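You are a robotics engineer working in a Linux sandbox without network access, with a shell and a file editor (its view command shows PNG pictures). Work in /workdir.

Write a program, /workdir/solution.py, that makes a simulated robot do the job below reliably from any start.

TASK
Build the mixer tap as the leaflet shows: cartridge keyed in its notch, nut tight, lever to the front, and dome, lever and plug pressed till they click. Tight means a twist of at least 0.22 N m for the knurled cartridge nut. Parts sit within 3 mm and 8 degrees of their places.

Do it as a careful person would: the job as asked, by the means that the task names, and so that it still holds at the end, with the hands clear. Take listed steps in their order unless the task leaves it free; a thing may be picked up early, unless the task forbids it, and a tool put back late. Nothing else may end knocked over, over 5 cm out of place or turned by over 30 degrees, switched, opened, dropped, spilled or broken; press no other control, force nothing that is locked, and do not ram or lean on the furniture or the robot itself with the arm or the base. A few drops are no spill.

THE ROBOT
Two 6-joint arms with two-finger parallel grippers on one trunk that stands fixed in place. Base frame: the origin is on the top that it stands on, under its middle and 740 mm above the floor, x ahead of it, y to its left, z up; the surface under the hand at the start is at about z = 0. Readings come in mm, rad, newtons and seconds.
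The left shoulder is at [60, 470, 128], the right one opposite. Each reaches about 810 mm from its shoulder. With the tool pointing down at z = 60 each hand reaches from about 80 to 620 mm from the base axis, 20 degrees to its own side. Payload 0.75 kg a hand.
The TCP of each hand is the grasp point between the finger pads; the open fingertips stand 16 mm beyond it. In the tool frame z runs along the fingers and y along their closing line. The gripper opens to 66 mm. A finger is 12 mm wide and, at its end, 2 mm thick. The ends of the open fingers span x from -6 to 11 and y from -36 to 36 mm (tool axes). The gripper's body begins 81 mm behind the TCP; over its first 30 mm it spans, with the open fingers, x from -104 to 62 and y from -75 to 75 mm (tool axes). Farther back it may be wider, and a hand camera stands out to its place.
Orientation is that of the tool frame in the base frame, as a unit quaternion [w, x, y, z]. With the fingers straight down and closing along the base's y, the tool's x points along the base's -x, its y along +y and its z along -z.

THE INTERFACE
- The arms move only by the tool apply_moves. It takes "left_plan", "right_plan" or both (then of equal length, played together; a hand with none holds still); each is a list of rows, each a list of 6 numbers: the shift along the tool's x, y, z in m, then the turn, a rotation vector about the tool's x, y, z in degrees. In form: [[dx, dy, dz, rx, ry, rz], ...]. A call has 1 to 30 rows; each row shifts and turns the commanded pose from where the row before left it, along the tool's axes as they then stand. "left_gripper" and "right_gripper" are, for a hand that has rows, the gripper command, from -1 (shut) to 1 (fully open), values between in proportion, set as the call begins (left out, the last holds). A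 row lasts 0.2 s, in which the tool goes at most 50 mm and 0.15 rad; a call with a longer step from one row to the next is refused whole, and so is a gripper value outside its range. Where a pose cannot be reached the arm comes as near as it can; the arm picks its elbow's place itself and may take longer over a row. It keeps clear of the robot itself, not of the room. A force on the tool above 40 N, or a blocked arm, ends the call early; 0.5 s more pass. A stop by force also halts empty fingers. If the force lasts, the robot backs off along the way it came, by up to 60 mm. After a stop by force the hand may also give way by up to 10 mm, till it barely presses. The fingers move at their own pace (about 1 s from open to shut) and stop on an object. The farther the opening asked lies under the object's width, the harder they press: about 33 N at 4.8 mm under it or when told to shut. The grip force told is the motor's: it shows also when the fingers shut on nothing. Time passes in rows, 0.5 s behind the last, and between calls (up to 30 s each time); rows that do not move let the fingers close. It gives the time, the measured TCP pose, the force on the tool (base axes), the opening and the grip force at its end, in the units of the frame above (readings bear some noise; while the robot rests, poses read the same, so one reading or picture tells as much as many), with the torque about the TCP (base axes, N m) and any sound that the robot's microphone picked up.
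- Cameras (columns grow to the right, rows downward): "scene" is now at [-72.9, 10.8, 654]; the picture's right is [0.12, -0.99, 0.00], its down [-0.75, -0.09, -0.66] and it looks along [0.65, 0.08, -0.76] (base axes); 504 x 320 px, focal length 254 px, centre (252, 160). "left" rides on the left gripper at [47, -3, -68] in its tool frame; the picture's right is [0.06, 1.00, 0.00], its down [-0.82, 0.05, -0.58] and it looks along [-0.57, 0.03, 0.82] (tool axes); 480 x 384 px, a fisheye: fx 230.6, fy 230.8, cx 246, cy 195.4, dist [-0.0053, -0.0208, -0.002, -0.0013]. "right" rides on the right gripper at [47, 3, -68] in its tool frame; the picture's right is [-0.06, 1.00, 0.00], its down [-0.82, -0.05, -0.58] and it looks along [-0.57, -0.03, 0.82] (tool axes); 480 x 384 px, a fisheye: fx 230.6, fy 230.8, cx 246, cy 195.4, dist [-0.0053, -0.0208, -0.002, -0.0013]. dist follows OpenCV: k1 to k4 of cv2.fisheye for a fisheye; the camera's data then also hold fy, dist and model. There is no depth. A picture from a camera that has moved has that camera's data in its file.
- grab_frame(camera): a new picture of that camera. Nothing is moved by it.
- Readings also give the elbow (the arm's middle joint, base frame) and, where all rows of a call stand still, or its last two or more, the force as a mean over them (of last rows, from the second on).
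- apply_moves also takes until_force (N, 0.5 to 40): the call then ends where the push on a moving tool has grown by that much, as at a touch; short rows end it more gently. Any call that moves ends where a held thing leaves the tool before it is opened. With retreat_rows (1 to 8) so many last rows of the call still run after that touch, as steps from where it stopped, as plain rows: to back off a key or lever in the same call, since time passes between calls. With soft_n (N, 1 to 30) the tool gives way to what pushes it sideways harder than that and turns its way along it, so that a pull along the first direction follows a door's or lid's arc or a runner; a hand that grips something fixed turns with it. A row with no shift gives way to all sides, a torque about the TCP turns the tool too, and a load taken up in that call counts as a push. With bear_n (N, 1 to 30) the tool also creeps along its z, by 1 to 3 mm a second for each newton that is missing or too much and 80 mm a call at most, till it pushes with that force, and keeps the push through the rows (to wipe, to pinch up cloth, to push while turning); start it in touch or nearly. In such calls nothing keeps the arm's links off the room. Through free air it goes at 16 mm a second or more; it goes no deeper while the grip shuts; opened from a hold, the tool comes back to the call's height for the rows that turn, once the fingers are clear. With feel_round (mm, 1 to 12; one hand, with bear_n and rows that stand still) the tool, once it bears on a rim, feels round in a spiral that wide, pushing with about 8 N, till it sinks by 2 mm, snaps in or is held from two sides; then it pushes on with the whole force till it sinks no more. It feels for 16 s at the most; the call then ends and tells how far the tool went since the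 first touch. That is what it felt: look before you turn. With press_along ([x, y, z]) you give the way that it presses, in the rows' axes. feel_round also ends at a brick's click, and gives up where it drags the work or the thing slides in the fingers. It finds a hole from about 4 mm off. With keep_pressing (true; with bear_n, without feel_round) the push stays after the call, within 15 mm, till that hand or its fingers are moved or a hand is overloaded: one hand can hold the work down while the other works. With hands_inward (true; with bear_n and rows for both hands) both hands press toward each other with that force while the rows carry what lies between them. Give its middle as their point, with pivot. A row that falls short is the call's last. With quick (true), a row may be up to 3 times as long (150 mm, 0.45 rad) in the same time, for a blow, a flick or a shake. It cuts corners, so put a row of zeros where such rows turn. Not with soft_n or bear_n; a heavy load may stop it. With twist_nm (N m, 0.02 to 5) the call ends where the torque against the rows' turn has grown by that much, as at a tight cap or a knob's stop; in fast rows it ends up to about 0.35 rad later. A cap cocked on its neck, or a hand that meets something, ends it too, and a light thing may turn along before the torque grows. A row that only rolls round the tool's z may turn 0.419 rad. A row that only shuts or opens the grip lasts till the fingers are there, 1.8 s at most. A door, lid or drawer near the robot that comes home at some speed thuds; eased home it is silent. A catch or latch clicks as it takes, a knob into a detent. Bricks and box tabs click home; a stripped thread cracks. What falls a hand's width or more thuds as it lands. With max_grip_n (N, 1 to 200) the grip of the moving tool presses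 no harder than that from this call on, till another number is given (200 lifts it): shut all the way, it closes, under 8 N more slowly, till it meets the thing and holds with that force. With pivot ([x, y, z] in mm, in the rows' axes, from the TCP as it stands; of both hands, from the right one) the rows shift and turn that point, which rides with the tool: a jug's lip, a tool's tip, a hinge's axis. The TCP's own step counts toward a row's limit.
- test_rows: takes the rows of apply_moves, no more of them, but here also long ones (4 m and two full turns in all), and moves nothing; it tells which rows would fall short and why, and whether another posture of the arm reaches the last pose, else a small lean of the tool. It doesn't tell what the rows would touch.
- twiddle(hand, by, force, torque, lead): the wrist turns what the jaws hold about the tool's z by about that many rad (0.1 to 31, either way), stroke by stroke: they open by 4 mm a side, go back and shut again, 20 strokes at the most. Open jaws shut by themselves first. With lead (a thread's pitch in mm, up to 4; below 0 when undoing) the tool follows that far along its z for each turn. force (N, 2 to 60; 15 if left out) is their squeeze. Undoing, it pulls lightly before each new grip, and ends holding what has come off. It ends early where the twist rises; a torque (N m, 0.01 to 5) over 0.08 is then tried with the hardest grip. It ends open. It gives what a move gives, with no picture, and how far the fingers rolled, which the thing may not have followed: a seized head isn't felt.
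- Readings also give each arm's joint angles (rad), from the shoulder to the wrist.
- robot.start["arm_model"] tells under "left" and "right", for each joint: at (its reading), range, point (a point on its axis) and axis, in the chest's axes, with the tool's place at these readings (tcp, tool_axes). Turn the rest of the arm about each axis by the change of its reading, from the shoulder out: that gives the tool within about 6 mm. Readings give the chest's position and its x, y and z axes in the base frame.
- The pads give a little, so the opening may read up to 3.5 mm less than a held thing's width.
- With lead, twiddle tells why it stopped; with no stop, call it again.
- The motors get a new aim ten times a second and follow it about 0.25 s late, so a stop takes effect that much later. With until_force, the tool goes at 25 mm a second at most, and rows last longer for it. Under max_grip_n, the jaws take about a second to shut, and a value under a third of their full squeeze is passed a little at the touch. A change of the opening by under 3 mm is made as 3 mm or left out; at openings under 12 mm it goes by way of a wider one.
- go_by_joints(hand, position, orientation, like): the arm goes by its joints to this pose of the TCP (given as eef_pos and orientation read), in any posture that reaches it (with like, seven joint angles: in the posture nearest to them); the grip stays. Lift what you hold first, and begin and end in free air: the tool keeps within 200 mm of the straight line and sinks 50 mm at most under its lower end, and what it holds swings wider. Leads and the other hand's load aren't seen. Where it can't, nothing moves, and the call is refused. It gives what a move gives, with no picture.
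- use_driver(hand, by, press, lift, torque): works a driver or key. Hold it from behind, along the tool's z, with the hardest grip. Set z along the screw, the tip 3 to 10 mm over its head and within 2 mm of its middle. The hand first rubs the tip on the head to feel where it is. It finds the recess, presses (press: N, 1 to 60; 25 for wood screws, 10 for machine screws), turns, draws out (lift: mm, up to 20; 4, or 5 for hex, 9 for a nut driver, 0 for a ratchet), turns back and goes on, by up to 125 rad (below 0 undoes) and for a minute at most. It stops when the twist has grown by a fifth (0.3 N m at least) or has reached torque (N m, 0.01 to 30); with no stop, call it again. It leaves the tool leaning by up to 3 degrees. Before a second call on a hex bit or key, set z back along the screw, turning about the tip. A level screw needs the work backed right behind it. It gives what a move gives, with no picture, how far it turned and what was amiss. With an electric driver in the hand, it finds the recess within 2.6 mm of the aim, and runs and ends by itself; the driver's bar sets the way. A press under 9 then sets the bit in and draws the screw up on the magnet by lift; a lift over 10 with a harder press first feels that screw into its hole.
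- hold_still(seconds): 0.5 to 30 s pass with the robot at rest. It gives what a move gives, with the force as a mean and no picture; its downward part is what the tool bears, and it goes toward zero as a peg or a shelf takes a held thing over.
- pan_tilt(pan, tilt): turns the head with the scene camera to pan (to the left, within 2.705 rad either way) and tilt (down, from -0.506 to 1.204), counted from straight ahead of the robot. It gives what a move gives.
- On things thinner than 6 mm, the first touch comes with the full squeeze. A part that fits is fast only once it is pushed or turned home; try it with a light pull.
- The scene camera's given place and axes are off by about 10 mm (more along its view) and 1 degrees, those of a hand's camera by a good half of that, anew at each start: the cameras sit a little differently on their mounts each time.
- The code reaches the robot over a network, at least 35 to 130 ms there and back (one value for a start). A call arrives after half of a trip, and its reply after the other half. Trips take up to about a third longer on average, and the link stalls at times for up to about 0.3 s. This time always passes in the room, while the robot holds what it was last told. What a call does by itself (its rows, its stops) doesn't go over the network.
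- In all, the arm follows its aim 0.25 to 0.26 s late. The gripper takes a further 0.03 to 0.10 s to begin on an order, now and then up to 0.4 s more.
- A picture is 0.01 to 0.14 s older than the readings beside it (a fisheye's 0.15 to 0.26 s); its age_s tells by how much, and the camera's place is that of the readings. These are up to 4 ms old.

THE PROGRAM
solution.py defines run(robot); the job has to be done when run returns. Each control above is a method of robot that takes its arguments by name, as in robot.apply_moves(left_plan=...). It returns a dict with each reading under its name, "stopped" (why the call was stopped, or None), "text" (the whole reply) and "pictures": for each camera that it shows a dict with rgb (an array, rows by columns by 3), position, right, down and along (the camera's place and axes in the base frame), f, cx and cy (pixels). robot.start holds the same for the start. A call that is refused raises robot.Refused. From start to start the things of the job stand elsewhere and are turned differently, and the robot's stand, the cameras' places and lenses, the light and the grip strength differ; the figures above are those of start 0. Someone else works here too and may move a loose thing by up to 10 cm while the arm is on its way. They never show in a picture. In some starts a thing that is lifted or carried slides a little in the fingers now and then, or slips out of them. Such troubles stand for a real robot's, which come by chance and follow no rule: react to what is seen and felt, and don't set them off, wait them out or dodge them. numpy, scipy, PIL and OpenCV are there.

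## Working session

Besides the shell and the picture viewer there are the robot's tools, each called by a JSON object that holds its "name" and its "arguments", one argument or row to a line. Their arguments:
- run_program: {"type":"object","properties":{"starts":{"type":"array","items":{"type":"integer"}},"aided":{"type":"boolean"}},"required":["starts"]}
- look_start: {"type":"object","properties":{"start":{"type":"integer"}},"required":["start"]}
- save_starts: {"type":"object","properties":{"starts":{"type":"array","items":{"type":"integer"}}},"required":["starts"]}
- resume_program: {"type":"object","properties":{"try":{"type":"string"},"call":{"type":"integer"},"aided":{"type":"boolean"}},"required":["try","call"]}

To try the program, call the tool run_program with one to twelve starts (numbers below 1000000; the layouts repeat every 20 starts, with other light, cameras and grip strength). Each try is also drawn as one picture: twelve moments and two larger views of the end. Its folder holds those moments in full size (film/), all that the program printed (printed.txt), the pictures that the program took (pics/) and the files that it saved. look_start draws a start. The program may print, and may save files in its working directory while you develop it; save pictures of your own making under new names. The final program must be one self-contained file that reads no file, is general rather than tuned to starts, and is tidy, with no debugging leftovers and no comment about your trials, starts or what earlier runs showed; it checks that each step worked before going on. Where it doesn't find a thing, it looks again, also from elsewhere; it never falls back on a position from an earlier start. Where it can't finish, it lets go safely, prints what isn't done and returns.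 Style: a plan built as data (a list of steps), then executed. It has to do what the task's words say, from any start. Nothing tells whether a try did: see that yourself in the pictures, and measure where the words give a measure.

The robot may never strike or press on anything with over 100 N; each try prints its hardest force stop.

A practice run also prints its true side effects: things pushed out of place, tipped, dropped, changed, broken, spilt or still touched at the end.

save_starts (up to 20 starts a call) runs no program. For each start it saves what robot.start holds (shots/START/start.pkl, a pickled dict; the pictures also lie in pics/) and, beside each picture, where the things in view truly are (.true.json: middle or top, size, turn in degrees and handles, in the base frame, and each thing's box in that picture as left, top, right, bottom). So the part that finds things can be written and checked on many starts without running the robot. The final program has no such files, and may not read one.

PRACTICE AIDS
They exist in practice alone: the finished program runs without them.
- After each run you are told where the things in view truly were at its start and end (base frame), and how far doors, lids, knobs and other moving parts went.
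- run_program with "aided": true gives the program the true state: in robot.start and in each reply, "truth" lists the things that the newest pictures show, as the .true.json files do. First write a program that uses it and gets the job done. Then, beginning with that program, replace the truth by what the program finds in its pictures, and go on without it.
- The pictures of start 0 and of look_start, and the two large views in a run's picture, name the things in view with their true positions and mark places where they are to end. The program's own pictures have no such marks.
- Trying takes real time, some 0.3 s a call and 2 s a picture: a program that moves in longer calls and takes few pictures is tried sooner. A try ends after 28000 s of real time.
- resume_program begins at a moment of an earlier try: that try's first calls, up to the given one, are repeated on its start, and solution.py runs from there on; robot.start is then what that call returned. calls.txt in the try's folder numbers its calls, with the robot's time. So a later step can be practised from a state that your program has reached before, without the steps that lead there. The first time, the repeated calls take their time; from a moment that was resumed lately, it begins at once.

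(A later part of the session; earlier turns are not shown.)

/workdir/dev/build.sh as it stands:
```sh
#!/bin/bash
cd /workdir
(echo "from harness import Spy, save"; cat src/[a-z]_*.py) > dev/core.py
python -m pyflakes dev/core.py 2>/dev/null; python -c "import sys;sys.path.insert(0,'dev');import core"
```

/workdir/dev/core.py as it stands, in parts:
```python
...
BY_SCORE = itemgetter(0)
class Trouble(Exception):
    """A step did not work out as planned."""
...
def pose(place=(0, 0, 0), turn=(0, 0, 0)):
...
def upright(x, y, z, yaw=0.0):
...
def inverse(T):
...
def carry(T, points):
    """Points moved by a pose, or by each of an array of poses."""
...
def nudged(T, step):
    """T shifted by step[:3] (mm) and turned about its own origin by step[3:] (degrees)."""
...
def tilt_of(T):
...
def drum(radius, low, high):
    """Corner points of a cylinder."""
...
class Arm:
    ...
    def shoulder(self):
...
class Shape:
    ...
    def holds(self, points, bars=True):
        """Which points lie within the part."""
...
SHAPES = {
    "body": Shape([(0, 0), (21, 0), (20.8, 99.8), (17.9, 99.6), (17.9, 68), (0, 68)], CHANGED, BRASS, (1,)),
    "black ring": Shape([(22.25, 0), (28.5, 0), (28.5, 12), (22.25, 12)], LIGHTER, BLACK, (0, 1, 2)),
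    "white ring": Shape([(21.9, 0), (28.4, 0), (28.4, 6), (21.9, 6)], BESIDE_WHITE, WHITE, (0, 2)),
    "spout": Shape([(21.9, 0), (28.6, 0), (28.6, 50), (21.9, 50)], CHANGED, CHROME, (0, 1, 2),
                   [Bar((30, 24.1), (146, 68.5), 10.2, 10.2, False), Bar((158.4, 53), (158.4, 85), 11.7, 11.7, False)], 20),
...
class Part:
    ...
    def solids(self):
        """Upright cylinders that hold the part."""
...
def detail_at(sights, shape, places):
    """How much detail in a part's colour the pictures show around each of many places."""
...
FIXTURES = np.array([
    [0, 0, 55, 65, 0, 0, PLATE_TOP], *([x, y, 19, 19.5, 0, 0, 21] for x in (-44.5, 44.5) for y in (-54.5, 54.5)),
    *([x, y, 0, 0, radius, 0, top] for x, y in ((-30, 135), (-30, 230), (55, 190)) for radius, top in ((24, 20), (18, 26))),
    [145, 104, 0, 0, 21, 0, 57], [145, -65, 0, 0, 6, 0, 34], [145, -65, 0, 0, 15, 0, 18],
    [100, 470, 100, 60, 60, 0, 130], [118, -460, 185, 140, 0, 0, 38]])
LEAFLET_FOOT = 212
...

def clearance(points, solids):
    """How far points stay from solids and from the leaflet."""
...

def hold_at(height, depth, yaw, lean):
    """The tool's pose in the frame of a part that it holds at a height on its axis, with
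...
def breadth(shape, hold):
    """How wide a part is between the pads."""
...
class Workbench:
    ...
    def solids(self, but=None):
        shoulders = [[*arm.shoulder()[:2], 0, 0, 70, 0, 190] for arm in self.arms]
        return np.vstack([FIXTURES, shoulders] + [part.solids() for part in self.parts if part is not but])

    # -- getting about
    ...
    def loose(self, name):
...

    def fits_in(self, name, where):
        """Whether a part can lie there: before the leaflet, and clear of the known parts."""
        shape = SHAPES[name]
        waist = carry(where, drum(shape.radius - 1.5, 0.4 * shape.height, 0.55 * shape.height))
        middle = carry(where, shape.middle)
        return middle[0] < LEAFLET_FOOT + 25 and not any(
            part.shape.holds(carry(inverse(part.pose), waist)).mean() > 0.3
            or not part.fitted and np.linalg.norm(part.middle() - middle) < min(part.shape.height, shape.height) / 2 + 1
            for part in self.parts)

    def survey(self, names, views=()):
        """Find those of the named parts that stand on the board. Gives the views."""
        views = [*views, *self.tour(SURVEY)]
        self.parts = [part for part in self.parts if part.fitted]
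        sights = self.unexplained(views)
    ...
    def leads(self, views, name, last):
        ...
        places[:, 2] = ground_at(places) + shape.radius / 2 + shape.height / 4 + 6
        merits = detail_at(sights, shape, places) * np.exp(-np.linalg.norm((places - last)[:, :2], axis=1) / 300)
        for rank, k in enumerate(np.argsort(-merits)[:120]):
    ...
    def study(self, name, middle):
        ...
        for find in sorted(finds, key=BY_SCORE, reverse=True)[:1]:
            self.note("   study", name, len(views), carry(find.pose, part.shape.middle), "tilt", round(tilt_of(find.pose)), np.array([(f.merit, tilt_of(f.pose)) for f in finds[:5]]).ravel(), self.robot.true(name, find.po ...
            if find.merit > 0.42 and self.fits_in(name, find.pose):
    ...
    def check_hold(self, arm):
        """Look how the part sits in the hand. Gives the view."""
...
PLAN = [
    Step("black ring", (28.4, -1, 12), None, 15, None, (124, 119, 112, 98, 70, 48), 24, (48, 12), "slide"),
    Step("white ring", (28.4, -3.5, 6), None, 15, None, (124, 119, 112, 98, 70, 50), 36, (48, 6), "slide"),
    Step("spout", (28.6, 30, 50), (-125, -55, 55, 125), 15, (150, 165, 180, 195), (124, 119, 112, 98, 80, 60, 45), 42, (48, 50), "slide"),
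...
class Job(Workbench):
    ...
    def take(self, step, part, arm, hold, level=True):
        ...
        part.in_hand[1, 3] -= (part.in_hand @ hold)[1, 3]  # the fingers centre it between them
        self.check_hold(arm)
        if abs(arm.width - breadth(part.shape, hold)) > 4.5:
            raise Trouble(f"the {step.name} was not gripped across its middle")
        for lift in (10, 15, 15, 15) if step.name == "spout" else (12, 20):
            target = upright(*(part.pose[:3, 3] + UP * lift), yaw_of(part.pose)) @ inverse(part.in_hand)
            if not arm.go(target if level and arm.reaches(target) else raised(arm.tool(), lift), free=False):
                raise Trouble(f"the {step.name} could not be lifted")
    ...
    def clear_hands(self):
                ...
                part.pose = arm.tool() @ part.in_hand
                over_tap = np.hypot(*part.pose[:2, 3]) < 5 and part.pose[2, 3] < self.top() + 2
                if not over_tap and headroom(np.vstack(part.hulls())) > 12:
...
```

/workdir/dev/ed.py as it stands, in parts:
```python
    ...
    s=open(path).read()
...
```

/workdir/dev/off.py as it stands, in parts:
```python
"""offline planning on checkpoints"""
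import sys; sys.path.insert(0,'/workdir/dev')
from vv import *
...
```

View /tmp/a.png

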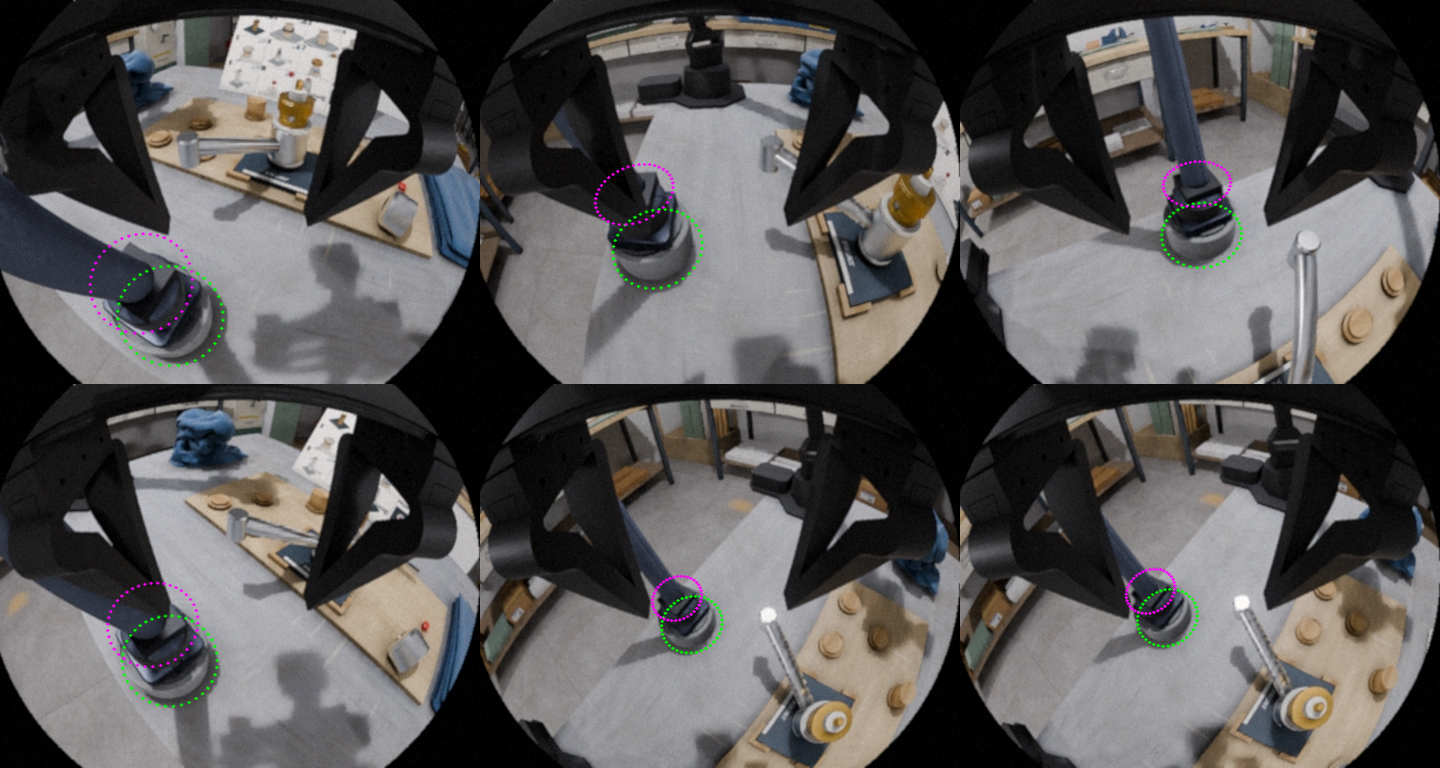

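```bash
cd /workdir; sed -n '/^\[298 /,/^\[313 /p' runs/047_start76/log.txt | grep -v " look \|route" | cut -c1-200; cat > /tmp/e.py <<'E'
import sys; sys.path.insert(0,'/workdir/dev')
from ed import *
sub(F,'''        shoulders = [[*arm.shoulder()[:2], 0, 0, 70, 0, 190] for arm in self.arms]
        return np.vstack([FIXTURES, shoulders] + [part.solids() for part in self.parts if part is not but])
''','''        return np.vstack([FIXTURES, self.own_solids()] + [part.solids() for part in self.parts if part is not but])

    def own_solids(self):
        """The robot's shoulders, its mast and the mast's foot."""
        mast = self.arms[0].from_base[:2, 3]
        return np.array([[*arm.shoulder()[:2], 0, 0, 70, 0, 190] for arm in self.arms]
                        + [[*mast, 0, 0, 25, 0, 700], [*mast, 0, 0, 58, 0, 90]])
''')
between(F,'    def fits_in(self, name, where):','    def survey(','''    def fits_in(self, name, where):
        """Whether a part can lie there: before the leaflet, and clear of the robot and the known parts."""
        def taken(points):
            return np.any([part.shape.holds(carry(inverse(part.pose) @ where, points)) for part in self.parts], 0)

        shape, middle = SHAPES[name], carry(where, SHAPES[name].middle)
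        waist = drum(shape.radius - 1.5, 0.4 * shape.height, 0.55 * shape.height)
        rims = np.array([drum(radius, z - 4, z + 4) for radius, z in shape.profile if radius])
        doubles = [np.linalg.norm(part.middle() - middle) < min(part.shape.height, shape.height) / 2 + 1
                   for part in self.parts if not part.fitted]
        return clearance(middle[None] - [20, 0, 0] * (middle[:1] > 0), self.own_solids()) > 0 and not any(doubles) \\
            and taken(waist).mean() < 0.3 and taken(rims).mean(1).max() < 0.85

''')
sub(F,'''        return clearance(middle[None] - [20, 0, 0] * (middle[:1] > 0), self.own_solids()) > 0 and not any(doubles) \\
''','''        return middle[0] < LEAFLET_FOOT + 25 and gaps(middle[None], self.own_solids())[0] > 5 and not any(doubles) \\
''')
between(F,'def clearance(points, solids):','def hold_at','''def gaps(points, solids):
    """How far each point stays from solids."""
    aside = np.linalg.norm(np.maximum(np.abs(points[:, None, :2] - solids[:, :2]) - solids[:, 2:4], 0), axis=-1)
    z = points[:, 2:]
    return np.maximum(aside - solids[:, 4], np.maximum(solids[:, 5] - z, z - solids[:, 6])).min(1)


def clearance(points, solids):
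    """How far points stay from solids and from the leaflet."""
    return min(gaps(points, solids).min(), (LEAFLET_FOOT + points @ [-1, 0, 0.42]).min())


''')
sub(F,'''        merits = detail_at(sights, shape, places) *''','''        places = places[gaps(places, self.own_solids()) > 5]
        merits = detail_at(sights, shape, places) *''')
sub(G,'''        self.check_hold(arm)
        if abs(arm.width - breadth(part.shape, hold)) > 4.5:
            raise Trouble(f"the {step.name} was not gripped across its middle")
''','''        if abs(arm.width - breadth(part.shape, hold)) > 4.5:
            self.let_go(arm, 40)
            raise Trouble(f"the {step.name} was not gripped across its middle")
        self.check_hold(arm)
''')
sub(G,'over_tap = np.hypot(*part.pose[:2, 3]) < 5 and','over_tap = np.hypot(*part.pose[:2, 3]) < 15 and')
sub(F,'''np.array([(f.merit, tilt_of(f.pose)) for f in finds[:5]]).ravel()''','''np.array([(f.merit, tilt_of(f.pose)) for f in sorted(finds, key=BY_SCORE, reverse=True)[:3]]).ravel(), self.fits_in(name, find.pose)''')
E
python /tmp/e.py; bash dev/build.sh; grep -n "gaps" src/*.py; cat > /tmp/t.py <<'E'
import sys; sys.path.insert(0,'/workdir/dev')
from off import *
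for k in (1,3):
  j=job(f'047_start74/ck_found{k}_3.pkl');p=j.loose('dome')[0];j.parts.remove(p);print(p.middle(),j.fits_in('dome',p.pose))
rng=np.random.default_rng(0)
for i,step in enumerate(PLAN):
    j=job(f'047_start70/ck_step{i}.pkl');j.parts=[p for p in j.parts if p.fitted]
    print(step.name,[np.mean([j.fits_in(step.name,nudged(upright(0,0,z,180),rng.normal(size=6)*[.7,.7,1,1.5,1.5,3])) for _ in range(100)]) for z in (step.seat,step.seat+3,step.way[1],step.way[0])])
E
python /tmp/t.py
```

```text
[298 419s]    study cartridge 3 [ 117.68 -196.41   47.42] tilt 0 [  0.58   0.47   0.58   0.48   0.58   0.47   0.13 177.45   0.13 177.47] | ERR [0.2 0.2 0.4] tilt 0 dyaw 0
[298 419s] plan cartridge right cost 6 room [12.78 13.23 23.88] side -175 end 180 hand yaw 48 lean 15
[302 442s]    spot [ 117.96 -196.5    12.09] [ 0.02 -0.19 -0.83 -0.12 -0.11 -0.58] 85 0.58 0.57 | ERR [ 0.1  0.1 -0.4] tilt 0 dyaw -0
[302 442s]    key -1 | ERR [ 0.1  0.1 -0.4] tilt 0 dyaw -0
[304 443s]    spot [ 118.12 -196.49   11.51] [ 0.16  0.02 -0.58 -0.18  0.35 -0.38] 82 0.56 0.55 | ERR [ 0.5  0.3 -1. ] tilt 0 dyaw -0
[307 446s]    spot [ 118.07 -196.3    11.91] [-0.05  0.19  0.4  -0.16  0.26  1.11] 78 0.53 0.51 | ERR [ 0.6  0.5 -0.6] tilt 0 dyaw 1
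[307 446s]    at [ 0.96 -0.52  0.05 -0.19  0.38  1.1 ]
[308 448s]    shut 32.9 33.0 [ 1.2  -0.36  1.1  -0.09  0.25  1.1 ]
[309 448s]    hold 32.9 [ 0.12 -0.04 -1.58  0.21 -0.19  0.5 ] 62 0.49 0.48 tilt 0.3 | ERR [-0.7 -0.2  0.8] tilt 0 dyaw 0
[311 449s]    hold 32.9 [-0.13  0.02  0.59 -0.06  0.07 -0.06] 64 0.5 0.49 tilt 0.9 | ERR [-0.4  0.1  0.9] tilt 1 dyaw 0
[312 451s]    >> apply_moves {} stopped in row 3 (right hand): the held thing left the tool; the commanded pose is now the measured one | stopped in row 3 (right hand): the held thing left the tool; t
[312 451s] TROUBLE cartridge the cartridge has slipped out of the hand
[350 501s] found nut [ -29.75 -220.09   12.84] yaw 0 tilt 1.4 0.77
[350 501s] found lever [ 157.29 -119.14   13.24] yaw 111 tilt 0.4 0.71
[350 501s] found dome [  57.39 -135.33   12.54] yaw -1 tilt 0.7 0.65
[350 501s] found cartridge [ 117.57 -196.03   13.47] yaw -134 tilt 1.9 0.64
[350 501s] found plug [  48.71 -239.72   14.18] yaw 0 tilt 2.0 0.59
[358 528s]    study cartridge 3 [ 116.67 -196.04   47.08] tilt 1 [  0.62   1.03   0.14 178.6    0.14 178.58   0.14 178.55   0.14 178.51] | ERR [ 0.3 -0.5  0.1] tilt 0 dyaw -1
[358 528s] CHECKPOINT found2_5 call 358
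[358 528s] plan cartridge right cost 10 room [15.09  4.06 23.12] side -145 end 180 hand yaw 81 lean 15
[362 544s]    spot [ 116.99 -195.64   12.17] [-0.31  0.35 -0.41  0.13  0.47  0.37] 98 0.67 0.66 | ERR [ 0.3 -0.2 -0.3] tilt 0 dyaw -0
[362 544s]    key 0 | ERR [ 0.3 -0.2 -0.3] tilt 0 dyaw -0
[364 545s]    spot [ 116.85 -195.61   11.64] [-0.14  0.03 -0.53 -0.05  0.26  0.1 ] 88 0.6 0.58 | ERR [ 0.3 -0.1 -0.9] tilt 0 dyaw -0
[367 548s]    spot [ 116.83 -195.56   11.71] [-0.02  0.05  0.07 -0.3   0.04  0.31] 81 0.54 0.53 | ERR [ 0.3  0.1 -0.8] tilt 0 dyaw 0
[367 548s]    at [-0.34 -0.07  0.14 -0.21  0.01  0.48]
[368 550s]    shut 32.7 33.1 [ 0.07 -0.46  0.49 -0.46 -0.09  0.55]
[369 550s]    hold 32.7 [ 0.05  0.33 -0.05  0.01  0.15  0.11] 66 0.52 0.51 tilt 0.4 | ERR [-0.2  0.2 -0.8] tilt 0 dyaw 0
[371 551s]    hold 32.7 [-0.08 -0.    0.12 -0.08  0.02 -0.05] 68 0.54 0.52 tilt 0.6 | ERR [-0.5  0.4 -0.3] tilt 0 dyaw 0
[373 553s]    hold 32.7 [-0.06  0.07  0.03 -0.06 -0.07 -0.34] 70 0.55 0.54 tilt 0.3 | ERR [-0.4  0.6 -0.7] tilt 0 dyaw -0
[375 558s]    hold 32.7 [ 0.45  0.13 -0.58 -0.04  0.61  0.18] 70 0.55 0.54 tilt 1.1 | ERR [ 0.1  1.1 -0.1] tilt 0 dyaw -0
[375 558s]    axis body [-0.11  0.14 24.62] 37 0.58
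[378 560s]    hold 32.7 [-0.05 -0.12  0.15  0.13 -0.28  0.37] 74 0.58 0.57 tilt 0.4 | ERR [ 0.8  0.9 -0.4] tilt 1 dyaw -1
[378 560s]    axis body [-0.6  -0.11 24.62] 36 0.58
[379 562s]     over [ -0.03   0.87 126.89] tilt 0.1 yaw 179.9 F [-0.   0.8  1.9] w 32.7
[380 563s]     down 119 (119.0) [  0.25  -0.18 119.97] tilt 0.0 yaw -180.0 F [0.59 2.1  2.8 ] w 32.7
[381 564s]     down 112 (111.3) [  0.29  -0.04 111.51] tilt 0.2 yaw 179.8 F [1.49 2.91 2.3 ] w 32.7
[382 564s]    hold 32.7 [ 1.07  0.1  -0.2  -0.17  1.06 -0.21] 58 0.52 0.51 tilt 0.8 | ERR [ 0.3  0.7 -0.1] tilt 1 dyaw 0
[382 564s]    axis body [-0.47  0.25 24.88] 30 0.57
[383 565s]     down 106 (105.7) [ -0.52  -0.29 105.61] tilt 0.4 yaw -179.6 F [1.29 2.11 1.5 ] w 32.7
[386 568s]    inspect cartridge [ -1.21  -0.48 102.2 ] tilt 0.9 yaw -179.0 73 0.57 [0.53 0.56 0.34 0.27] | ERR [-0.7  0.6  0.7] tilt 1 dyaw 0
[389 572s]    axis body [-0.53  0.23 25.15] 40 0.67
[393 577s]    press 0 [  0.49   0.34 102.82] [0.91 2.8  4.33] 13.7
[394 579s]    press 0 [  0.72   0.41 102.66] [2.14 3.32 8.29] 13.9
[395 580s]    press 4 [  0.75   0.53 100.34] [2.53 4.14 9.84] 13.9
[396 582s]    press 8 [ 0.89  0.44 95.94] [ 3.23  4.92 14.7 ] 13.9
[397 583s]    press 12 [ 1.42  1.54 93.01] [ 3.97  7.76 22.96] 13.9
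[398 584s]    press 15 [ 1.38  1.6  92.98] [ 5.05  9.6  27.21] 13.9
[402 588s]    inspect cartridge [-0.55  0.09 92.49] tilt 0.4 yaw 178.9 75 0.59 [0.58 0.56 0.26 0.2 ] | ERR [-0.4  0.3 -0. ] tilt 0 dyaw -2
[402 588s] CHECKPOINT step5 call 402
[402 588s] plan nut right cost 0 room [21.14   inf  4.16] side 55 end 10 hand yaw 56 lean 10
[406 595s]    spot [ -29.64 -220.16   12.34] [ 0.12 -0.07 -0.51  0.25 -0.05  0.27] 59 0.66 0.64 | ERR [ 0.2  0.  -0.2] tilt 0
[406 595s]    key 0 | ERR [ 0.2  0.  -0.2] tilt 0
[408 596s]    spot [ -29.64 -220.07   12.42] [-0.01  0.09  0.08  0.37 -0.01  0.35] 64 0.67 0.65 | ERR [ 0.2  0.  -0.1] tilt 0
[411 599s]    spot [ -29.59 -220.21   12.4 ] [ 0.05 -0.14 -0.02  0.35  0.14  0.07] 62 0.64 0.62 | ERR [ 0.3 -0.2 -0.1] tilt 0
[411 599s]    at [ 0.22 -0.41 -0.89  0.37 -0.18 -0.18]
[412 601s]    shut 48.1 32.2 [ 0.24 -0.45 -0.37  0.2  -0.1  -0.19]
[413 601s]    hold 48.1 [-0.87  0.44  0.19 -0.44 -0.77  0.12] 58 0.69 0.66 tilt 0.9 | ERR [ 1.1 -0.2 -0.2] tilt 0
[415 602s]    hold 48.1 [-0.1   0.07  0.17 -0.05 -0.02  0.01] 53 0.63 0.61 tilt 0.2 | ERR [ 0.7  0.6 -0.3] tilt 1
[417 604s]    hold 48.1 [-0.15 -0.01  0.15 -0.27 -0.42  0.08] 51 0.6 0.58 tilt 0.3 | ERR [0.7 0.5 0.5] tilt 1
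[418 608s] DROP nut [ -20.03 -136.41  183.  ]
[419 609s]    >> apply_moves {'right_gripper': 1.0} None | heard: thud
[419 609s] TROUBLE nut dropped on purpose
[456 657s] found nut [ -30.69 -151.26   12.94] yaw 0 tilt 2.2 0.68
[456 657s] found lever [ 157.53 -118.66   12.89] yaw 111 tilt 0.4 0.66
[456 657s] found dome [  57.39 -134.65   12.35] yaw 2 tilt 0.3 0.63
[456 657s] found plug [  48.79 -239.78   13.65] yaw 0 tilt 2.5 0.6
[464 679s]    study nut 3 [ -30.11 -151.49   21.5 ] tilt 1 [0.67 0.64 0.67 0.68 0.67 0.66 0.67 0.7  0.67 0.62] | ERR [-0.1  0.5 -0.6] tilt 0
[464 679s] CHECKPOINT found1_4 call 464
[464 679s] plan nut right cost 0 room [15.28   inf  3.86] side 55 end 10 hand yaw 55 lean 10
[468 697s]    spot [ -29.85 -151.75   12.17] [ 0.19 -0.33  0.27  0.14 -0.06  0.05] 64 0.7 0.68 | ERR [ 0.1  0.2 -0.3] tilt 0
[468 697s]    key 0 | ERR [ 0.1  0.2 -0.3] tilt 0
[470 698s]    spot [ -29.84 -151.85   12.09] [ 0.01 -0.1  -0.09 -0.09  0.02 -0.04] 68 0.72 0.7 | ERR [ 0.1  0.1 -0.4] tilt 0
[474 702s]    spot [ -29.67 -151.79   12.73] [0.17 0.06 0.64 0.12 0.07 0.15] 66 0.67 0.65 | ERR [0.3 0.1 0.2] tilt 0
[475 703s]    at [ 0.24 -0.87 -1.03  0.49 -0.42 -0.32]
[476 705s]    shut 47.9 32.9 [-0.03 -0.93 -1.29  0.49 -0.51 -0.56]
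[477 705s]    hold 47.9 [ 0.57  0.35 -0.19 -0.41  0.    0.12] 59 0.67 0.65 tilt 0.9 | ERR [ 0.4 -0.1  0.3] tilt 0
[479 706s]    hold 47.9 [-0.06 -0.02  0.13  0.43  0.23 -0.13] 52 0.6 0.58 tilt 0.7 | ERR [ 0.1 -1.   0.2] tilt 1
[481 708s]    hold 47.9 [ 0.01  0.03 -0.02 -0.28 -0.35  0.08] 55 0.63 0.61 tilt 0.1 | ERR [ 0.9 -1.1  0.2] tilt 1
[483 712s]    hold 47.9 [-0.13 -0.16  0.16  0.22 -0.05 -0.07] 56 0.64 0.62 tilt 0.4 | ERR [ 0.1 -0.4  0.7] tilt 1
[483 712s]    axis cartridge [ 0.32 -0.23 92.24] 28 0.51
[487 716s]    hold 47.9 [ 0.18  0.02 -0.16  0.14  0.82 -0.04] 49 0.6 0.57 tilt 0.7 | ERR [ 0.4 -0.3  0.5] tilt 1
[487 716s]    axis cartridge [ 0.01  0.18 92.  ] 25 0.48
[489 719s]     over [  0.44  -0.39 135.43] tilt 0.3 yaw 9.5 F [ 2.68  4.01 -1.2 ] w 47.9
[490 720s]     down 127 (127.0) [  0.14  -0.38 127.64] tilt 0.2 yaw 9.8 F [1.79 2.21 2.7 ] w 47.9
[491 721s]     down 123 (122.5) [ -0.09   0.02 123.99] tilt 0.2 yaw 9.6 F [-0.59 -1.9   1.  ] w 47.9
[492 721s]    hold 47.9 [ 0.18  0.19 -0.13  0.43  1.27 -0.14] 33 0.64 0.61 tilt 1.2 | ERR [-0.7  0.5  3.6] tilt 0
[492 721s]    axis cartridge [ 0.22  0.55 92.23] 33 0.48
[493 722s]     down 121 (119.8) [ -0.36  -0.63 121.57] tilt 0.8 yaw 9.7 F [2.28 4.31 1.6 ] w 47.9
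[496 725s]    inspect nut [ -0.11  -0.42 121.55] tilt 0.6 yaw 9.7 46 0.69 [0.62 0.66 0.16] | ERR [-0.2 -0.5  1. ] tilt 0
[500 730s]    axis cartridge [ 0.1   0.79 92.1 ] 42 0.57
[506 745s]    roll right True 0.002 -1.002 47.9 [-2.4  -6.09  6.81] [0.02, -0.02, 0.07] [  1.77  -1.58 138.71]
[507 749s]    roll right True 0.001 0.799 47.9 [-2.19 -3.59  3.29] [0.11, 0.2, 0.04] [ -1.33   0.17 138.1 ]
[508 753s]    roll right True 0.007 2.693 47.9 [1.15 2.46 2.74] [0.04, 0.16, 0.03] [  0.5    2.12 137.43]
[509 754s]    stroke 0 False | ERR [-0.2 -0.5  2. ] tilt 0
[517 775s]    roll right True 0.004 -1.004 49.2 [-0.51 -2.42  3.07] [0.05, 0.12, 0.07] [  0.2    0.74 138.62]
[518 779s]    roll right True 0.001 0.799 49.2 [1.63 1.76 8.13] [-0.09, 0.16, 0.04] [  1.08   0.35 137.87]
[519 783s]    roll right True 0.003 2.697 49.2 [-0.41 -2.93  3.76] [0.23, 0.06, 0.05] [  0.42  -0.34 137.37]
[520 784s]    stroke 1 False | ERR [-0.2 -0.5  4. ] tilt 0
[528 805s]    roll right True 0.004 -1.004 47.9 [ 1.09  2.79 13.4 ] [-0.28, 0.18, 0.06] [  0.5    0.18 137.39]
[529 809s]    roll right True 0.001 0.799 47.9 [ 0.97  2.17 11.42] [-0.09, 0.11, 0.03] [  0.36   0.23 136.9 ]
[530 813s]    roll right True -0.0 2.7 47.9 [0.77 0.51 9.46] [-0.01, 0.18, 0.04] [  0.48   0.51 136.39]
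[531 814s]    stroke 2 False | ERR [-0.2 -0.5  5. ] tilt 0
[538 834s]    roll right True 0.0 -1.0 49.2 [-1.36 -3.47  7.96] [0.0, -0.01, 0.07] [  1.04  -0.44 135.81]
[539 837s]    >> apply_moves {'twist_nm': 0.2} stopped in row 10 (right hand): the torque grew by the amount asked; the commanded pose is now the measured one | stopped in row 10 (right hand): the tor
[539 837s]    roll right False 0.0 0.096 47.9 [2.78 5.11 6.2 ] [-0.16, 0.11, -0.34] [  1.05   1.18 134.97]
[541 839s]    roll right True 0.017 0.091 47.5 [-0.75 -2.01 -3.3 ] [0.35, -0.03, -0.07] [  1.04   1.25 134.98]
[542 840s]    roll right True 0.029 0.091 47.5 [1.2  3.52 3.11] [-0.27, 0.12, -0.03] [  1.04   1.25 134.98]
[543 842s]    roll right True 0.041 0.091 47.5 [0.02 0.4  2.4 ] [-0.23, 0.12, 0.07] [  1.04   1.25 134.98]
[544 843s]    roll right True 0.051 0.093 47.5 [ 0.69 -0.66  0.8 ] [0.03, 0.21, 0.4] [  1.07   1.3  134.96]
[545 844s]    roll right True 0.06 0.096 47.5 [3.01 3.37 5.55] [-0.14, 0.29, 0.46] [  1.07   1.3  134.96]
[546 845s]    stroke 3 True | ERR [-0.2 -0.5  6. ] tilt 0
[549 848s]    inspect nut [  0.09   0.29 116.94] tilt 0.8 yaw 9.8 42 0.67 [0.64 0.63 0.27] | ERR [0.1 0.4 1.4] tilt 0
[549 848s] CHECKPOINT step6 call 549
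[549 848s] plan dome right cost 0 room [24.68   inf 18.26] side 45 end 20 hand yaw 47 lean 10
[554 855s]    spot [  57.72 -135.28   12.06] [ 0.33 -0.63 -0.29  0.01  0.07 -0.06] 86 0.67 0.65 | ERR [-0.3 -0.2  0.1] tilt 0
[554 855s]    key 0 | ERR [-0.3 -0.2  0.1] tilt 0
[556 857s]    spot [  57.6  -135.13   11.9 ] [-0.13  0.15 -0.16  0.08 -0.02  0.01] 90 0.72 0.7 | ERR [-0.4 -0.1 -0.1] tilt 0
[559 859s]    spot [  57.67 -135.23   12.34] [ 0.08 -0.1   0.45  0.08 -0.06 -0.04] 71 0.65 0.64 | ERR [-0.4 -0.2  0.3] tilt 0
[559 859s]    at [ 0.2  -0.05 -0.55  0.13 -0.29 -0.37]
[560 861s]    shut 56.8 32.8 [ 0.61 -0.11  0.24  0.06 -0.24 -0.41]
[561 861s]    hold 56.8 [ 0.01  0.25  0.02  0.15  0.03 -0.04] 63 0.64 0.62 tilt 0.3 | ERR [ 0.1 -0.7  0.2] tilt 0
[563 863s]    hold 56.8 [-0.06 -0.18  0.06  0.2  -0.1  -0.06] 61 0.62 0.6 tilt 0.5 | ERR [ 0.3 -0.9 -0.3] tilt 1
[565 864s]    hold 56.8 [-0.06  0.22  0.09 -0.25 -0.03  0.07] 55 0.55 0.53 tilt 0.4 | ERR [ 0.1 -0.1 -0.3] tilt 1
[566 868s] DROP dome [ 36.6 -95.2 183.1]
[567 869s]    >> apply_moves {'right_gripper': 1.0} None | heard: thud
[567 869s] TROUBLE dome dropped on purpose
[602 914s] found lever [ 157.48 -118.98   12.94] yaw 111 tilt 1.3 0.68
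[602 914s] found plug [  49.3  -240.24   12.06] yaw 0 tilt 3.3 0.65
[602 914s] found dome [ -10.03 -167.69   16.07] yaw -2 tilt 2.4 0.44
[610 933s]    study dome 3 [ -10.72 -167.31   35.  ] tilt 179 [  0.55 179.26   0.54 179.14   0.54 179.12   0.53 178.91   0.53 178.63] | ERR [ 0.3 -0.3  0.1] tilt 180
[610 933s] CHECKPOINT found1_3 call 610
[610 933s] turn up dome right cost 261 tilt 179 lean 54 room [22.78   inf 18.6 ]
[614 952s]    spot [ -10.63 -167.23   57.32] [ 0.38  0.01 -0.73  0.   -0.22 -0.  ] 49 0.51 0.5 | ERR [ 0.7 -0.3 -0.7] tilt 180
[616 954s]    spot [ -12.29 -166.44   56.81] [-1.66  0.79 -0.51 -0.59 -0.3  -0.1 ] 66 0.57 0.56 | ERR [-0.8  0.2 -1.2] tilt 180
[619 957s]    spot [ -12.3  -166.76   57.36] [-0.01 -0.32  0.56  0.33 -0.78  0.04] 29 0.53 0.5 | ERR [-0.5  0.1 -0.6] tilt 180
[619 957s]    at [ 0.15 -0.25  0.61  0.32 -1.05  0.36]
[620 959s]    shut 56.8 33.2 [ 0.32 -0.09  0.85  0.23 -1.05  0.25]
[621 959s]    hold 56.8 [ 0.    0.43 -0.08  0.    0.28 -0.01] 30 0.64 0.6 tilt 177.7 | ERR [-0.4 -0.5 -0.6] tilt 180
[623 960s]    hold 56.8 [ 0.07 -0.01  0.17 -0.03  0.36  0.08] 28 0.6 0.57 tilt 177.5 | ERR [-0.7  0.3 -1. ] tilt 180
[625 961s]    hold 56.8 [-0.07  0.16 -0.22  0.12 -0.58 -0.31] 31 0.65 0.61 tilt 178.4 | ERR [-0.5 -0.2 -0.2] tilt 179
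[625 961s]    put down dome [ -11.06 -166.86   40.95] tilt 90 lean 34
[628 969s]    hold 56.8 [ 0.25 -0.19 -0.26 -0.26 -1.22  0.66] 32 0.63 0.6 tilt 91.6 | ERR [-0.4  0.4  0.1] tilt 93
[639 987s]    study dome 3 [ -30.63 -177.11   41.07] tilt 90 [  0.62  90.1    0.19  38.73   0.16 131.85   0.16 108.53   0.16  82.06] | ERR [ 0.4 -0.1  0.1] tilt 90
[639 987s] turn up dome right cost 84 tilt 90 lean 35 room [43.71   inf 18.11]
[643 1004s]    spot [ -11.2  -164.13   40.64] [ 0.33  0.07 -0.47 -0.02  0.01  0.18] 87 0.73 0.71 | ERR [ 0.8 -0.1 -0.4] tilt 90
[645 1006s]    spot [ -11.06 -164.5    40.71] [ 0.14 -0.37  0.07 -0.12  0.17 -0.  ] 85 0.72 0.7 | ERR [ 0.9 -0.4 -0.2] tilt 90
[648 1009s]    spot [ -11.12 -164.2    41.12] [-0.06  0.3   0.41 -0.1   0.1  -0.03] 73 0.66 0.64 | ERR [ 0.9 -0.1  0.2] tilt 90
[648 1009s]    at [-0.07  0.04  0.23  0.02  0.16  0.21]
[649 1010s]    shut 55.9 32.6 [-0.18 -0.03  0.91  0.05  0.17 -0.05]
[650 1010s]    hold 55.9 [ 0.22  0.02  0.5   0.01 -0.02  0.03] 75 0.7 0.68 tilt 89.7 | ERR [ 0.  -0.2  0.7] tilt 90
[652 1012s]    hold 55.3 [-0.1   0.19  6.74  0.1  -8.52  0.25] 74 0.73 0.7 tilt 98.2 | ERR [ 0.8 -0.2  0.8] tilt 98
[654 1014s]    hold 55.1 [ 0.1   0.07  0.15 -0.02  0.16 -0.06] 62 0.6 0.59 tilt 97.7 | ERR [ 0.7 -0.8 -0. ] tilt 98
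[654 1014s]    put down dome [ -24.22 -235.95   20.79] tilt 18 lean 45
[657 1021s]    hold 55.1 [-0.07 -0.15 -0.26  0.06 -0.16  0.21] 73 0.72 0.7 tilt 17.6 | ERR [ 1.3 -0.2  0.2] tilt 18
[668 1038s]    study dome 3 [ -22.07 -234.76   34.88] tilt 0 [0.62 0.23 0.62 0.32 0.62 0.12 0.62 0.18 0.61 0.25] | ERR [-0.1 -0.8 -0.2] tilt 0
[668 1038s] plan dome right cost 0 room [26.15   inf 17.76] side 45 end 20 hand yaw 44 lean 10
[672 1060s]    spot [ -21.79 -234.11   11.73] [ 0.33  0.58 -0.1  -0.16 -0.17  0.  ] 97 0.75 0.73 | ERR [ 0.2 -0.1 -0.3] tilt 0
[672 1060s]    key 0 | ERR [ 0.2 -0.1 -0.3] tilt 0
[674 1062s]    spot [ -21.71 -233.98   11.92] [ 0.08  0.12  0.19  0.1  -0.1   0.01] 92 0.72 0.7 | ERR [ 0.2 -0.  -0.1] tilt 0
[679 1067s]    spot [ -21.74 -233.98   12.22] [-0.02  0.01  0.3  -0.09  0.1   0.02] 81 0.73 0.71 | ERR [0.3 0.  0.2] tilt 0
[679 1067s]    at [ 0.45 -0.28  0.13  0.27 -0.42  0.13]
[680 1069s]    shut 56.6 33.1 [ 0.4  -1.17 -0.41  0.29 -0.24 -0.08]
[681 1069s]    hold 56.6 [-0.46  0.27 -0.32  0.17  0.04 -0.06] 69 0.7 0.68 tilt 0.2 | ERR [0.5 0.4 0.6] tilt 0
[683 1070s]    hold 56.6 [-0.01 -0.08  0.04  0.14  0.01 -0.04] 66 0.67 0.65 tilt 0.3 | ERR [ 0.9 -0.1  0.2] tilt 0
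[685 1072s]    hold 56.6 [ 0.05  0.03 -0.05 -0.07  0.01  0.03] 61 0.62 0.6 tilt 0.3 | ERR [ 0.7  0.6 -0.3] tilt 0
[687 1076s]    hold 56.6 [-0.08  0.13 -0.1  -0.21 -0.19  0.06] 69 0.69 0.67 tilt 0.3 | ERR [ 0.8 -0.8  0.8] tilt 0
[687 1076s]    axis cartridge [ 0.1   0.79 92.1 ] 0 0.0
[691 1080s]    hold 56.6 [-0.01  0.    0.04 -0.01  0.05  0.  ] 71 0.71 0.69 tilt 0.1 | ERR [-0.1  0.4  1. ] tilt 0
[691 1080s]    axis cartridge [ 0.1   0.79 92.1 ] 0 0.0
[693 1083s]     over [  0.58  -0.32 137.97] tilt 0.2 yaw 19.6 F [2.58 5.21 2.2 ] w 56.6
[694 1084s]     down 130 (130.0) [ -0.54   0.26 130.21] tilt 0.4 yaw 19.5 F [3.37 6.02 2.4 ] w 56.6
[695 1085s]     down 122 (121.8) [  0.42  -0.37 123.62] tilt 0.2 yaw 19.7 F [0.29 1.2  2.7 ] w 56.6
[696 1085s]    hold 56.6 [ 0.02 -0.09  0.06  0.06  0.03 -0.02] 72 0.76 0.74 tilt 0.1 | ERR [0.5 0.4 0.5] tilt 0
[696 1085s]    axis cartridge [-0.22  0.23 91.72] 13 0.42
[697 1086s]     down 112 (110.7) [  0.23   0.08 112.1 ] tilt 0.1 yaw 19.6 F [0.59 2.1  3.  ] w 56.6
[698 1088s]     down 104 (102.8) [  0.48   0.42 104.14] tilt 0.2 yaw 19.6 F [0.39 2.2  3.1 ] w 56.6
[699 1089s]     push 0 [ -0.01  -0.25 101.27] tilt 0.1 yaw 19.6 F [1.43 2.95 2.58] w 56.6
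[700 1090s]     push 4 [ -0.1    0.09 100.22] tilt 0.1 yaw 19.6 F [ 0.69  1.88 11.39] w 56.6
[701 1092s]     push 8 [ 0.25  0.88 99.9 ] tilt 0.3 yaw 19.6 F [ 1.19  1.78 17.41] w 56.6
[702 1093s]     push 12 [ 0.19  0.84 99.27] tilt 0.2 yaw 19.6 F [ 0.47  0.32 17.34] w 56.6
[706 1097s]    inspect dome [ -0.02   0.56 100.03] tilt 0.3 yaw 19.5 80 0.76 [0.74 0.72 0.24 0.23 0.18] | ERR [-0.   0.4  0. ] tilt 0
[708 1099s]    axis cartridge [ 0.05  0.76 91.97] 44 0.62
[712 1105s]    press 0 [ -0.01   0.79 101.79] [3.7  7.63 0.97] 31.9
[713 1106s]    press 0 [ -0.13   0.43 100.36] [3.86 8.64 2.34] 31.9
[714 1108s]    press 4 [ 0.35  0.74 99.55] [0.27 0.59 8.65] 31.9
[715 1109s]    press 8 [ 0.37  0.8  99.26] [ 2.01  3.37 17.68] 31.9
[716 1110s]    >> apply_moves {} None | heard: snap
[716 1110s]    press 12 [ 0.17  0.67 98.11] [ 1.7   1.96 18.29] 32.1
[720 1114s]    inspect dome [-0.13  0.67 99.02] tilt 0.6 yaw 19.5 79 0.74 [0.72 0.71 0.2  0.21 0.21] | ERR [-0.1  0.4  0. ] tilt 0
[720 1114s] CHECKPOINT step7 call 720
[720 1114s] plan lever right cost 12 room [21.49 10.67  4.  ] side -165 end 180 hand yaw -54 lean 10
[724 1123s]    spot [ 157.93 -118.92   12.16] [ 0.45  0.06 -0.78 -0.47 -0.29 -1.23] 63 0.57 0.56 | ERR [0.4 0.6 0.6] tilt 0 dyaw -1
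[724 1123s]    key -1 | ERR [0.4 0.6 0.6] tilt 0 dyaw -1
[726 1125s]    spot [ 158.   -118.84   12.46] [ 0.07  0.08  0.3  -1.06 -0.46  0.45] 70 0.66 0.64 | ERR [-0.   1.   0.2] tilt 0 dyaw -1
[730 1129s]    spot [ 158.24 -118.39   12.51] [ 0.24  0.45  0.05  0.16 -0.3  -0.22] 71 0.66 0.64 | ERR [0.3 1.4 0.3] tilt 0 dyaw -1
[730 1129s]    at [-0.08 -0.13  0.44 -0.04 -0.12 -0.17]
[731 1130s]    shut 40.9 33.1 [ 0.49 -0.32  1.49 -0.09 -0.35 -0.06]
[732 1130s]    hold 40.9 [-0.53  0.24  0.23  0.08 -0.37 -0.05] 53 0.64 0.61 tilt 0.9 | ERR [ 0.5  1.  -0.1] tilt 0 dyaw -1
[734 1132s]    hold 40.9 [-0.13  0.1   0.1  -0.1  -0.18 -0.27] 54 0.63 0.61 tilt 0.8 | ERR [ 0.2  1.5 -0.1] tilt 1 dyaw -0
[736 1133s]    hold 40.9 [-0.59 -0.07  0.63 -0.05 -0.47  0.17] 52 0.6 0.58 tilt 0.9 | ERR [ 0.5  0.5 -1.2] tilt 2 dyaw -0
[738 1138s]    hold 40.5 [-0.16 -0.11  0.08 -0.1  -0.53 -0.85] 44 0.52 0.5 tilt 0.5 | ERR [0.2 2.4 0.4] tilt 1 dyaw -3
[738 1138s]    axis cartridge [-0.06  0.65 91.93] 7 0.74
[741 1140s]    hold 40.5 [-0.18  0.01  0.12 -0.34 -0.37 -0.64] 45 0.52 0.5 tilt 0.4 | ERR [0.9 2.  0.2] tilt 1 dyaw -2
[741 1140s]    axis cartridge [ 0.08  1.44 91.97] 2 0.39
[743 1143s]     over [ -0.02  -0.6  165.28] tilt 0.1 yaw 179.9 F [-2.38 -5.31 -2.2 ] w 40.3
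[744 1144s]     down 158 (158.0) [ -0.19  -0.14 156.77] tilt 0.2 yaw -179.9 F [0.29 1.3  2.7 ] w 40.3
[745 1144s]    hold 40.3 [ 0.29 -0.08 -0.06 -0.07 -0.92 -1.03] 47 0.56 0.54 tilt 1.0 | ERR [0.2 1.6 0.2] tilt 2 dyaw -2
[745 1144s]    axis cartridge [ 0.05  0.76 91.97] 0 0.0
[746 1145s]     down 151 (151.8) [ -0.45  -0.34 151.54] tilt 0.1 yaw -179.6 F [-0.19 -1.5   0.7 ] w 39.7
[747 1147s]     push 0 [  0.07  -0.57 150.47] tilt 0.2 yaw 180.0 F [0.23 0.   3.74] w 39.7
[748 1148s]     push 4 [  0.14   0.28 149.44] tilt 0.1 yaw 179.4 F [2.25 4.95 7.85] w 39.5
[749 1150s]     push 8 [  0.1    0.43 149.18] tilt 0.1 yaw 179.7 F [ 2.67  6.4  12.1 ] w 39.5
[750 1151s]     push 12 [ -0.03   0.53 148.81] tilt 0.4 yaw 179.8 F [ 2.67  5.47 14.46] w 39.5
[754 1154s]    inspect lever [ -0.04   0.78 149.22] tilt 1.0 yaw -177.5 68 0.63 [0.61 0.6  0.17] | ERR [0.2 2.4 0.7] tilt 0 dyaw -3
[756 1158s]    axis cartridge [ 0.05  0.76 91.97] 0 0.0
[762 1166s]    press 0 [  0.69   0.68 151.79] [1.4  2.18 2.75] 24.3
[763 1167s]    press 0 [  0.05  -0.32 149.59] [-1.07 -3.34  1.97] 24.3
[764 1168s]    press 4 [  0.24   0.56 149.15] [ 0.45  0.   14.22] 24.3
[765 1170s]    press 8 [  0.42   0.63 148.96] [ 1.94  2.76 20.47] 24.3
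[766 1171s]    >> apply_moves {} None | heard: snap
[766 1171s]    press 12 [  0.47   0.11 148.03] [ 2.03  1.64 20.4 ] 24.3
[770 1175s]    inspect lever [  0.26   0.87 148.23] tilt 1.6 yaw -177.2 79 0.64 [0.62 0.62 0.22] | ERR [-0.2  2.8 -0.7] tilt 0 dyaw -3
[770 1175s] CHECKPOINT step8 call 770
[770 1175s] plan plug right cost 0 room [28.21   inf  4.26] side 35 end 30 hand yaw 35 lean 10
[774 1181s]    spot [  53.63 -255.53   11.88] [  4.33 -15.29  -0.18   0.01  -0.01   0.05] 7 0.12 0.11 | ERR [ 25.3 -71.3  -0.1] tilt 0
[774 1181s] TROUBLE plug the plug is no longer where it was
[810 1230s] found plug [  16.01 -151.36   12.63] yaw 0 tilt 2.6 0.64
[818 1246s]    study plug 3 [  15.65 -151.55   19.26] tilt 1 [0.76 0.62 0.75 1.59 0.75 0.36 0.75 0.63 0.75 0.72] | ERR [-0.4 -0.5  0.3] tilt 0
[818 1246s] CHECKPOINT found1_1 call 818
[818 1246s] plan plug right cost 0 room [44.72   inf  5.62] side 45 end 20 hand yaw 47 lean 10
[822 1268s]    spot [  15.46 -151.9    12.96] [-0.22 -0.29  0.7   0.03  0.02  0.  ] 43 0.68 0.65 | ERR [-0.6 -0.8  1. ] tilt 0
[822 1268s]    key 0 | ERR [-0.6 -0.8  1. ] tilt 0
[824 1269s]    spot [  15.51 -151.76   12.67] [ 0.04  0.14 -0.29 -0.04  0.03 -0.03] 53 0.8 0.76 | ERR [-0.5 -0.7  0.7] tilt 0
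[827 1272s]    spot [  15.38 -151.93   12.08] [-0.13 -0.16 -0.59  0.05 -0.    0.01] 45 0.72 0.69 | ERR [-0.7 -0.9  0.1] tilt 0
[827 1272s]    at [-0.8   0.23  0.22 -0.07  0.2   0.06]
[828 1273s]    shut 16.5 33.5 [-0.65  0.38  0.78  0.01  0.13  0.05]
[829 1273s]    hold 16.5 [-0.72 -0.16 -0.14 -0.24 -0.07  0.08] 30 0.75 0.7 tilt 0.3 | ERR [0.5 0.  0.3] tilt 0
[831 1275s]    hold 16.5 [-0.16 -0.02  0.14 -0.13 -0.49  0.04] 30 0.74 0.69 tilt 0.1 | ERR [ 0.5 -0.8  0.2] tilt 0
[833 1276s]    hold 16.5 [-0.05  0.03  0.05  0.03  0.05 -0.01] 31 0.78 0.72 tilt 0.5 | ERR [-0.2  0.1  0.1] tilt 1
[835 1280s]    hold 16.5 [ 0.12 -0.04 -0.11 -0.01  0.25  0.  ] 32 0.79 0.73 tilt 0.4 | ERR [-0.  -0.3  0.4] tilt 0
[835 1280s]    axis lever [  0.     0.64 147.94] 60 0.54
[838 1283s]    hold 16.5 [ 0.14 -0.07 -0.22  0.16  0.18 -0.05] 31 0.78 0.73 tilt 0.3 | ERR [0.2 0.3 1. ] tilt 0
[838 1283s]    axis lever [  0.33   0.78 147.71] 49 0.53
[839 1284s]     over [ -0.52  -0.41 178.82] tilt 0.2 yaw 19.5 F [3.46 8.62 3.6 ] w 16.5
[840 1285s]     down 172.5 (172.5) [  0.16   0.95 174.3 ] tilt 0.3 yaw 19.9 F [3.26 8.21 3.3 ] w 16.5
[841 1286s]     down 170 (168.7) [  0.11   0.33 170.9 ] tilt 0.3 yaw 19.7 F [3.17 6.51 5.8 ] w 16.5
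[842 1286s]    hold 16.5 [ 0.3  -0.06 -0.94  0.12 -0.68 -0.04] 26 0.66 0.61 tilt 0.9 | ERR [ 0.2 -0.4  1.7] tilt 0
[842 1286s]    axis lever [  0.2    0.78 148.02] 46 0.54
[843 1288s]     down 168.5 (166.6) [  0.23  -0.47 169.26] tilt 0.2 yaw 19.6 F [-5.16 -8.72  1.2 ] w 16.5
[844 1289s]     push 0 [  0.32  -0.33 169.19] tilt 0.4 yaw 19.3 F [1.62 3.33 8.68] w 16.5
[845 1291s]     push 4 [  0.34  -0.18 169.1 ] tilt 0.3 yaw 19.3 F [-3.45 -8.55  6.99] w 16.5
[846 1292s]     push 8 [  0.22  -0.27 169.01] tilt 0.2 yaw 19.6 F [-3.33 -7.38 12.58] w 16.5
[847 1294s]     push 12 [  0.2   -0.23 168.86] tilt 0.2 yaw 19.6 F [-1.   -1.21 27.72] w 16.5
[851 1297s]    inspect plug [ -0.12  -0.16 169.43] tilt 0.8 yaw 19.5 47 0.74 [0.69 0.7  0.09] | ERR [-0.2 -0.2  2.4] tilt 0
[853 1299s]    axis lever [  0.05   0.55 148.24] 56 0.63
[857 1304s]    press 0 [  0.18   0.28 170.64] [4.02 9.   2.88] 0.0
[858 1306s]    press 0 [  0.82   0.04 167.38] [3.03 7.04 5.87] 0.0
[859 1307s]    >> apply_moves {} None | heard: snap
[859 1307s]    press 4 [  0.61   0.58 166.35] [ 2.36  4.28 15.87] 0.0
[863 1311s]    inspect plug [ -0.5   -0.05 169.23] tilt 0.2 yaw 19.5 52 0.79 [0.75 0.76 0.11] | ERR [-0.5 -1.1  3.2] tilt 0
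[863 1311s] CHECKPOINT swivel call 863
[863 1311s] swivel spout right 15 164.86651818574262 270.0
[867 1319s]    turn spout 164.2 75 0.69 0.67 | ERR [ 0.3 -0.2  1.2] tilt 1 dyaw -1
[873 1332s]    swept [-1.73 -2.65  0.18] 23.0 [ 0.46  0.41  0.21 -0.07  0.07 -0.03]
[876 1335s]    turn spout -90.0 65 0.66 0.64 | ERR [-0.5  1.   0.8] tilt 1 dyaw 0
[876 1335s] swivel lever right 15 183.4461176810333 180.0
[879 1342s]    turn lever -173.4 64 0.71 0.69 | ERR [ 0.3 -1.  -0.1] tilt 0 dyaw 1
[884 1348s]    swept [ -2.59 -14.92  -2.06] 18.1 [ 1.13 -3.34 -0.72 -0.79  0.23  0.07]
[887 1351s]    turn lever -176.1 71 0.74 0.72 | ERR [-0.2 -0.9 -0.1] tilt 0 dyaw -0
[887 1351s] swivel lever right 15 183.89671530890936 180.0
[890 1354s]    turn lever -175.7 72 0.75 0.72 | ERR [-0.2 -0.9 -0.3] tilt 0 dyaw 0
[895 1360s]    swept [-1.91 -9.63 -1.69] 18.1 [ 1.41 -2.78 -0.64 -0.46 -0.04 -0.07]
[898 1363s]    turn lever -176.3 71 0.74 0.72 | ERR [-0.3 -0.7 -0.2] tilt 0 dyaw -0
[898 1363s] swivel lever right 15 183.653177464822 180.0
[901 1365s]    turn lever -176.4 64 0.73 0.71 | ERR [-0.  -1.   0.1] tilt 0 dyaw -0
[906 1372s]    swept [-1.7  -9.69  0.14] 18.4 [ 0.13 -1.65 -0.67 -0.59  0.08 -0.04]
[909 1375s]    turn lever -177.0 65 0.74 0.71 | ERR [-0.1 -0.4  0.1] tilt 0 dyaw -0
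src/f_job.py:37:def gaps(points, solids):
src/f_job.py:46:    return min(gaps(points, solids).min(), (LEAFLET_FOOT + points @ [-1, 0, 0.42]).min())
src/f_job.py:257:        return middle[0] < LEAFLET_FOOT + 25 and gaps(middle[None], self.own_solids())[0] > 5 and not any(doubles) \
src/f_job.py:278:        places = places[gaps(places, self.own_solids()) > 5]
[ -0.58  -1.01 106.51] False
[ -9.3   -0.43 109.44] False
black ring [np.float64(1.0), np.float64(1.0), np.float64(1.0), np.float64(1.0)]
white ring [np.float64(0.98), np.float64(1.0), np.float64(1.0), np.float64(1.0)]
spout [np.float64(1.0), np.float64(1.0), np.float64(1.0), np.float64(1.0)]
white ring [np.float64(1.0), np.float64(1.0), np.float64(1.0), np.float64(1.0)]
cartridge [np.float64(1.0), np.float64(1.0), np.float64(1.0), np.float64(1.0)]
nut [np.float64(1.0), np.float64(1.0), np.float64(1.0), np.float64(1.0)]
dome [np.float64(1.0), np.float64(1.0), np.float64(1.0), np.float64(1.0)]
lever [np.float64(1.0), np.float64(1.0), np.float64(1.0), np.float64(1.0)]
plug [np.float64(0.98), np.float64(1.0), np.float64(1.0), np.float64(1.0)]
```

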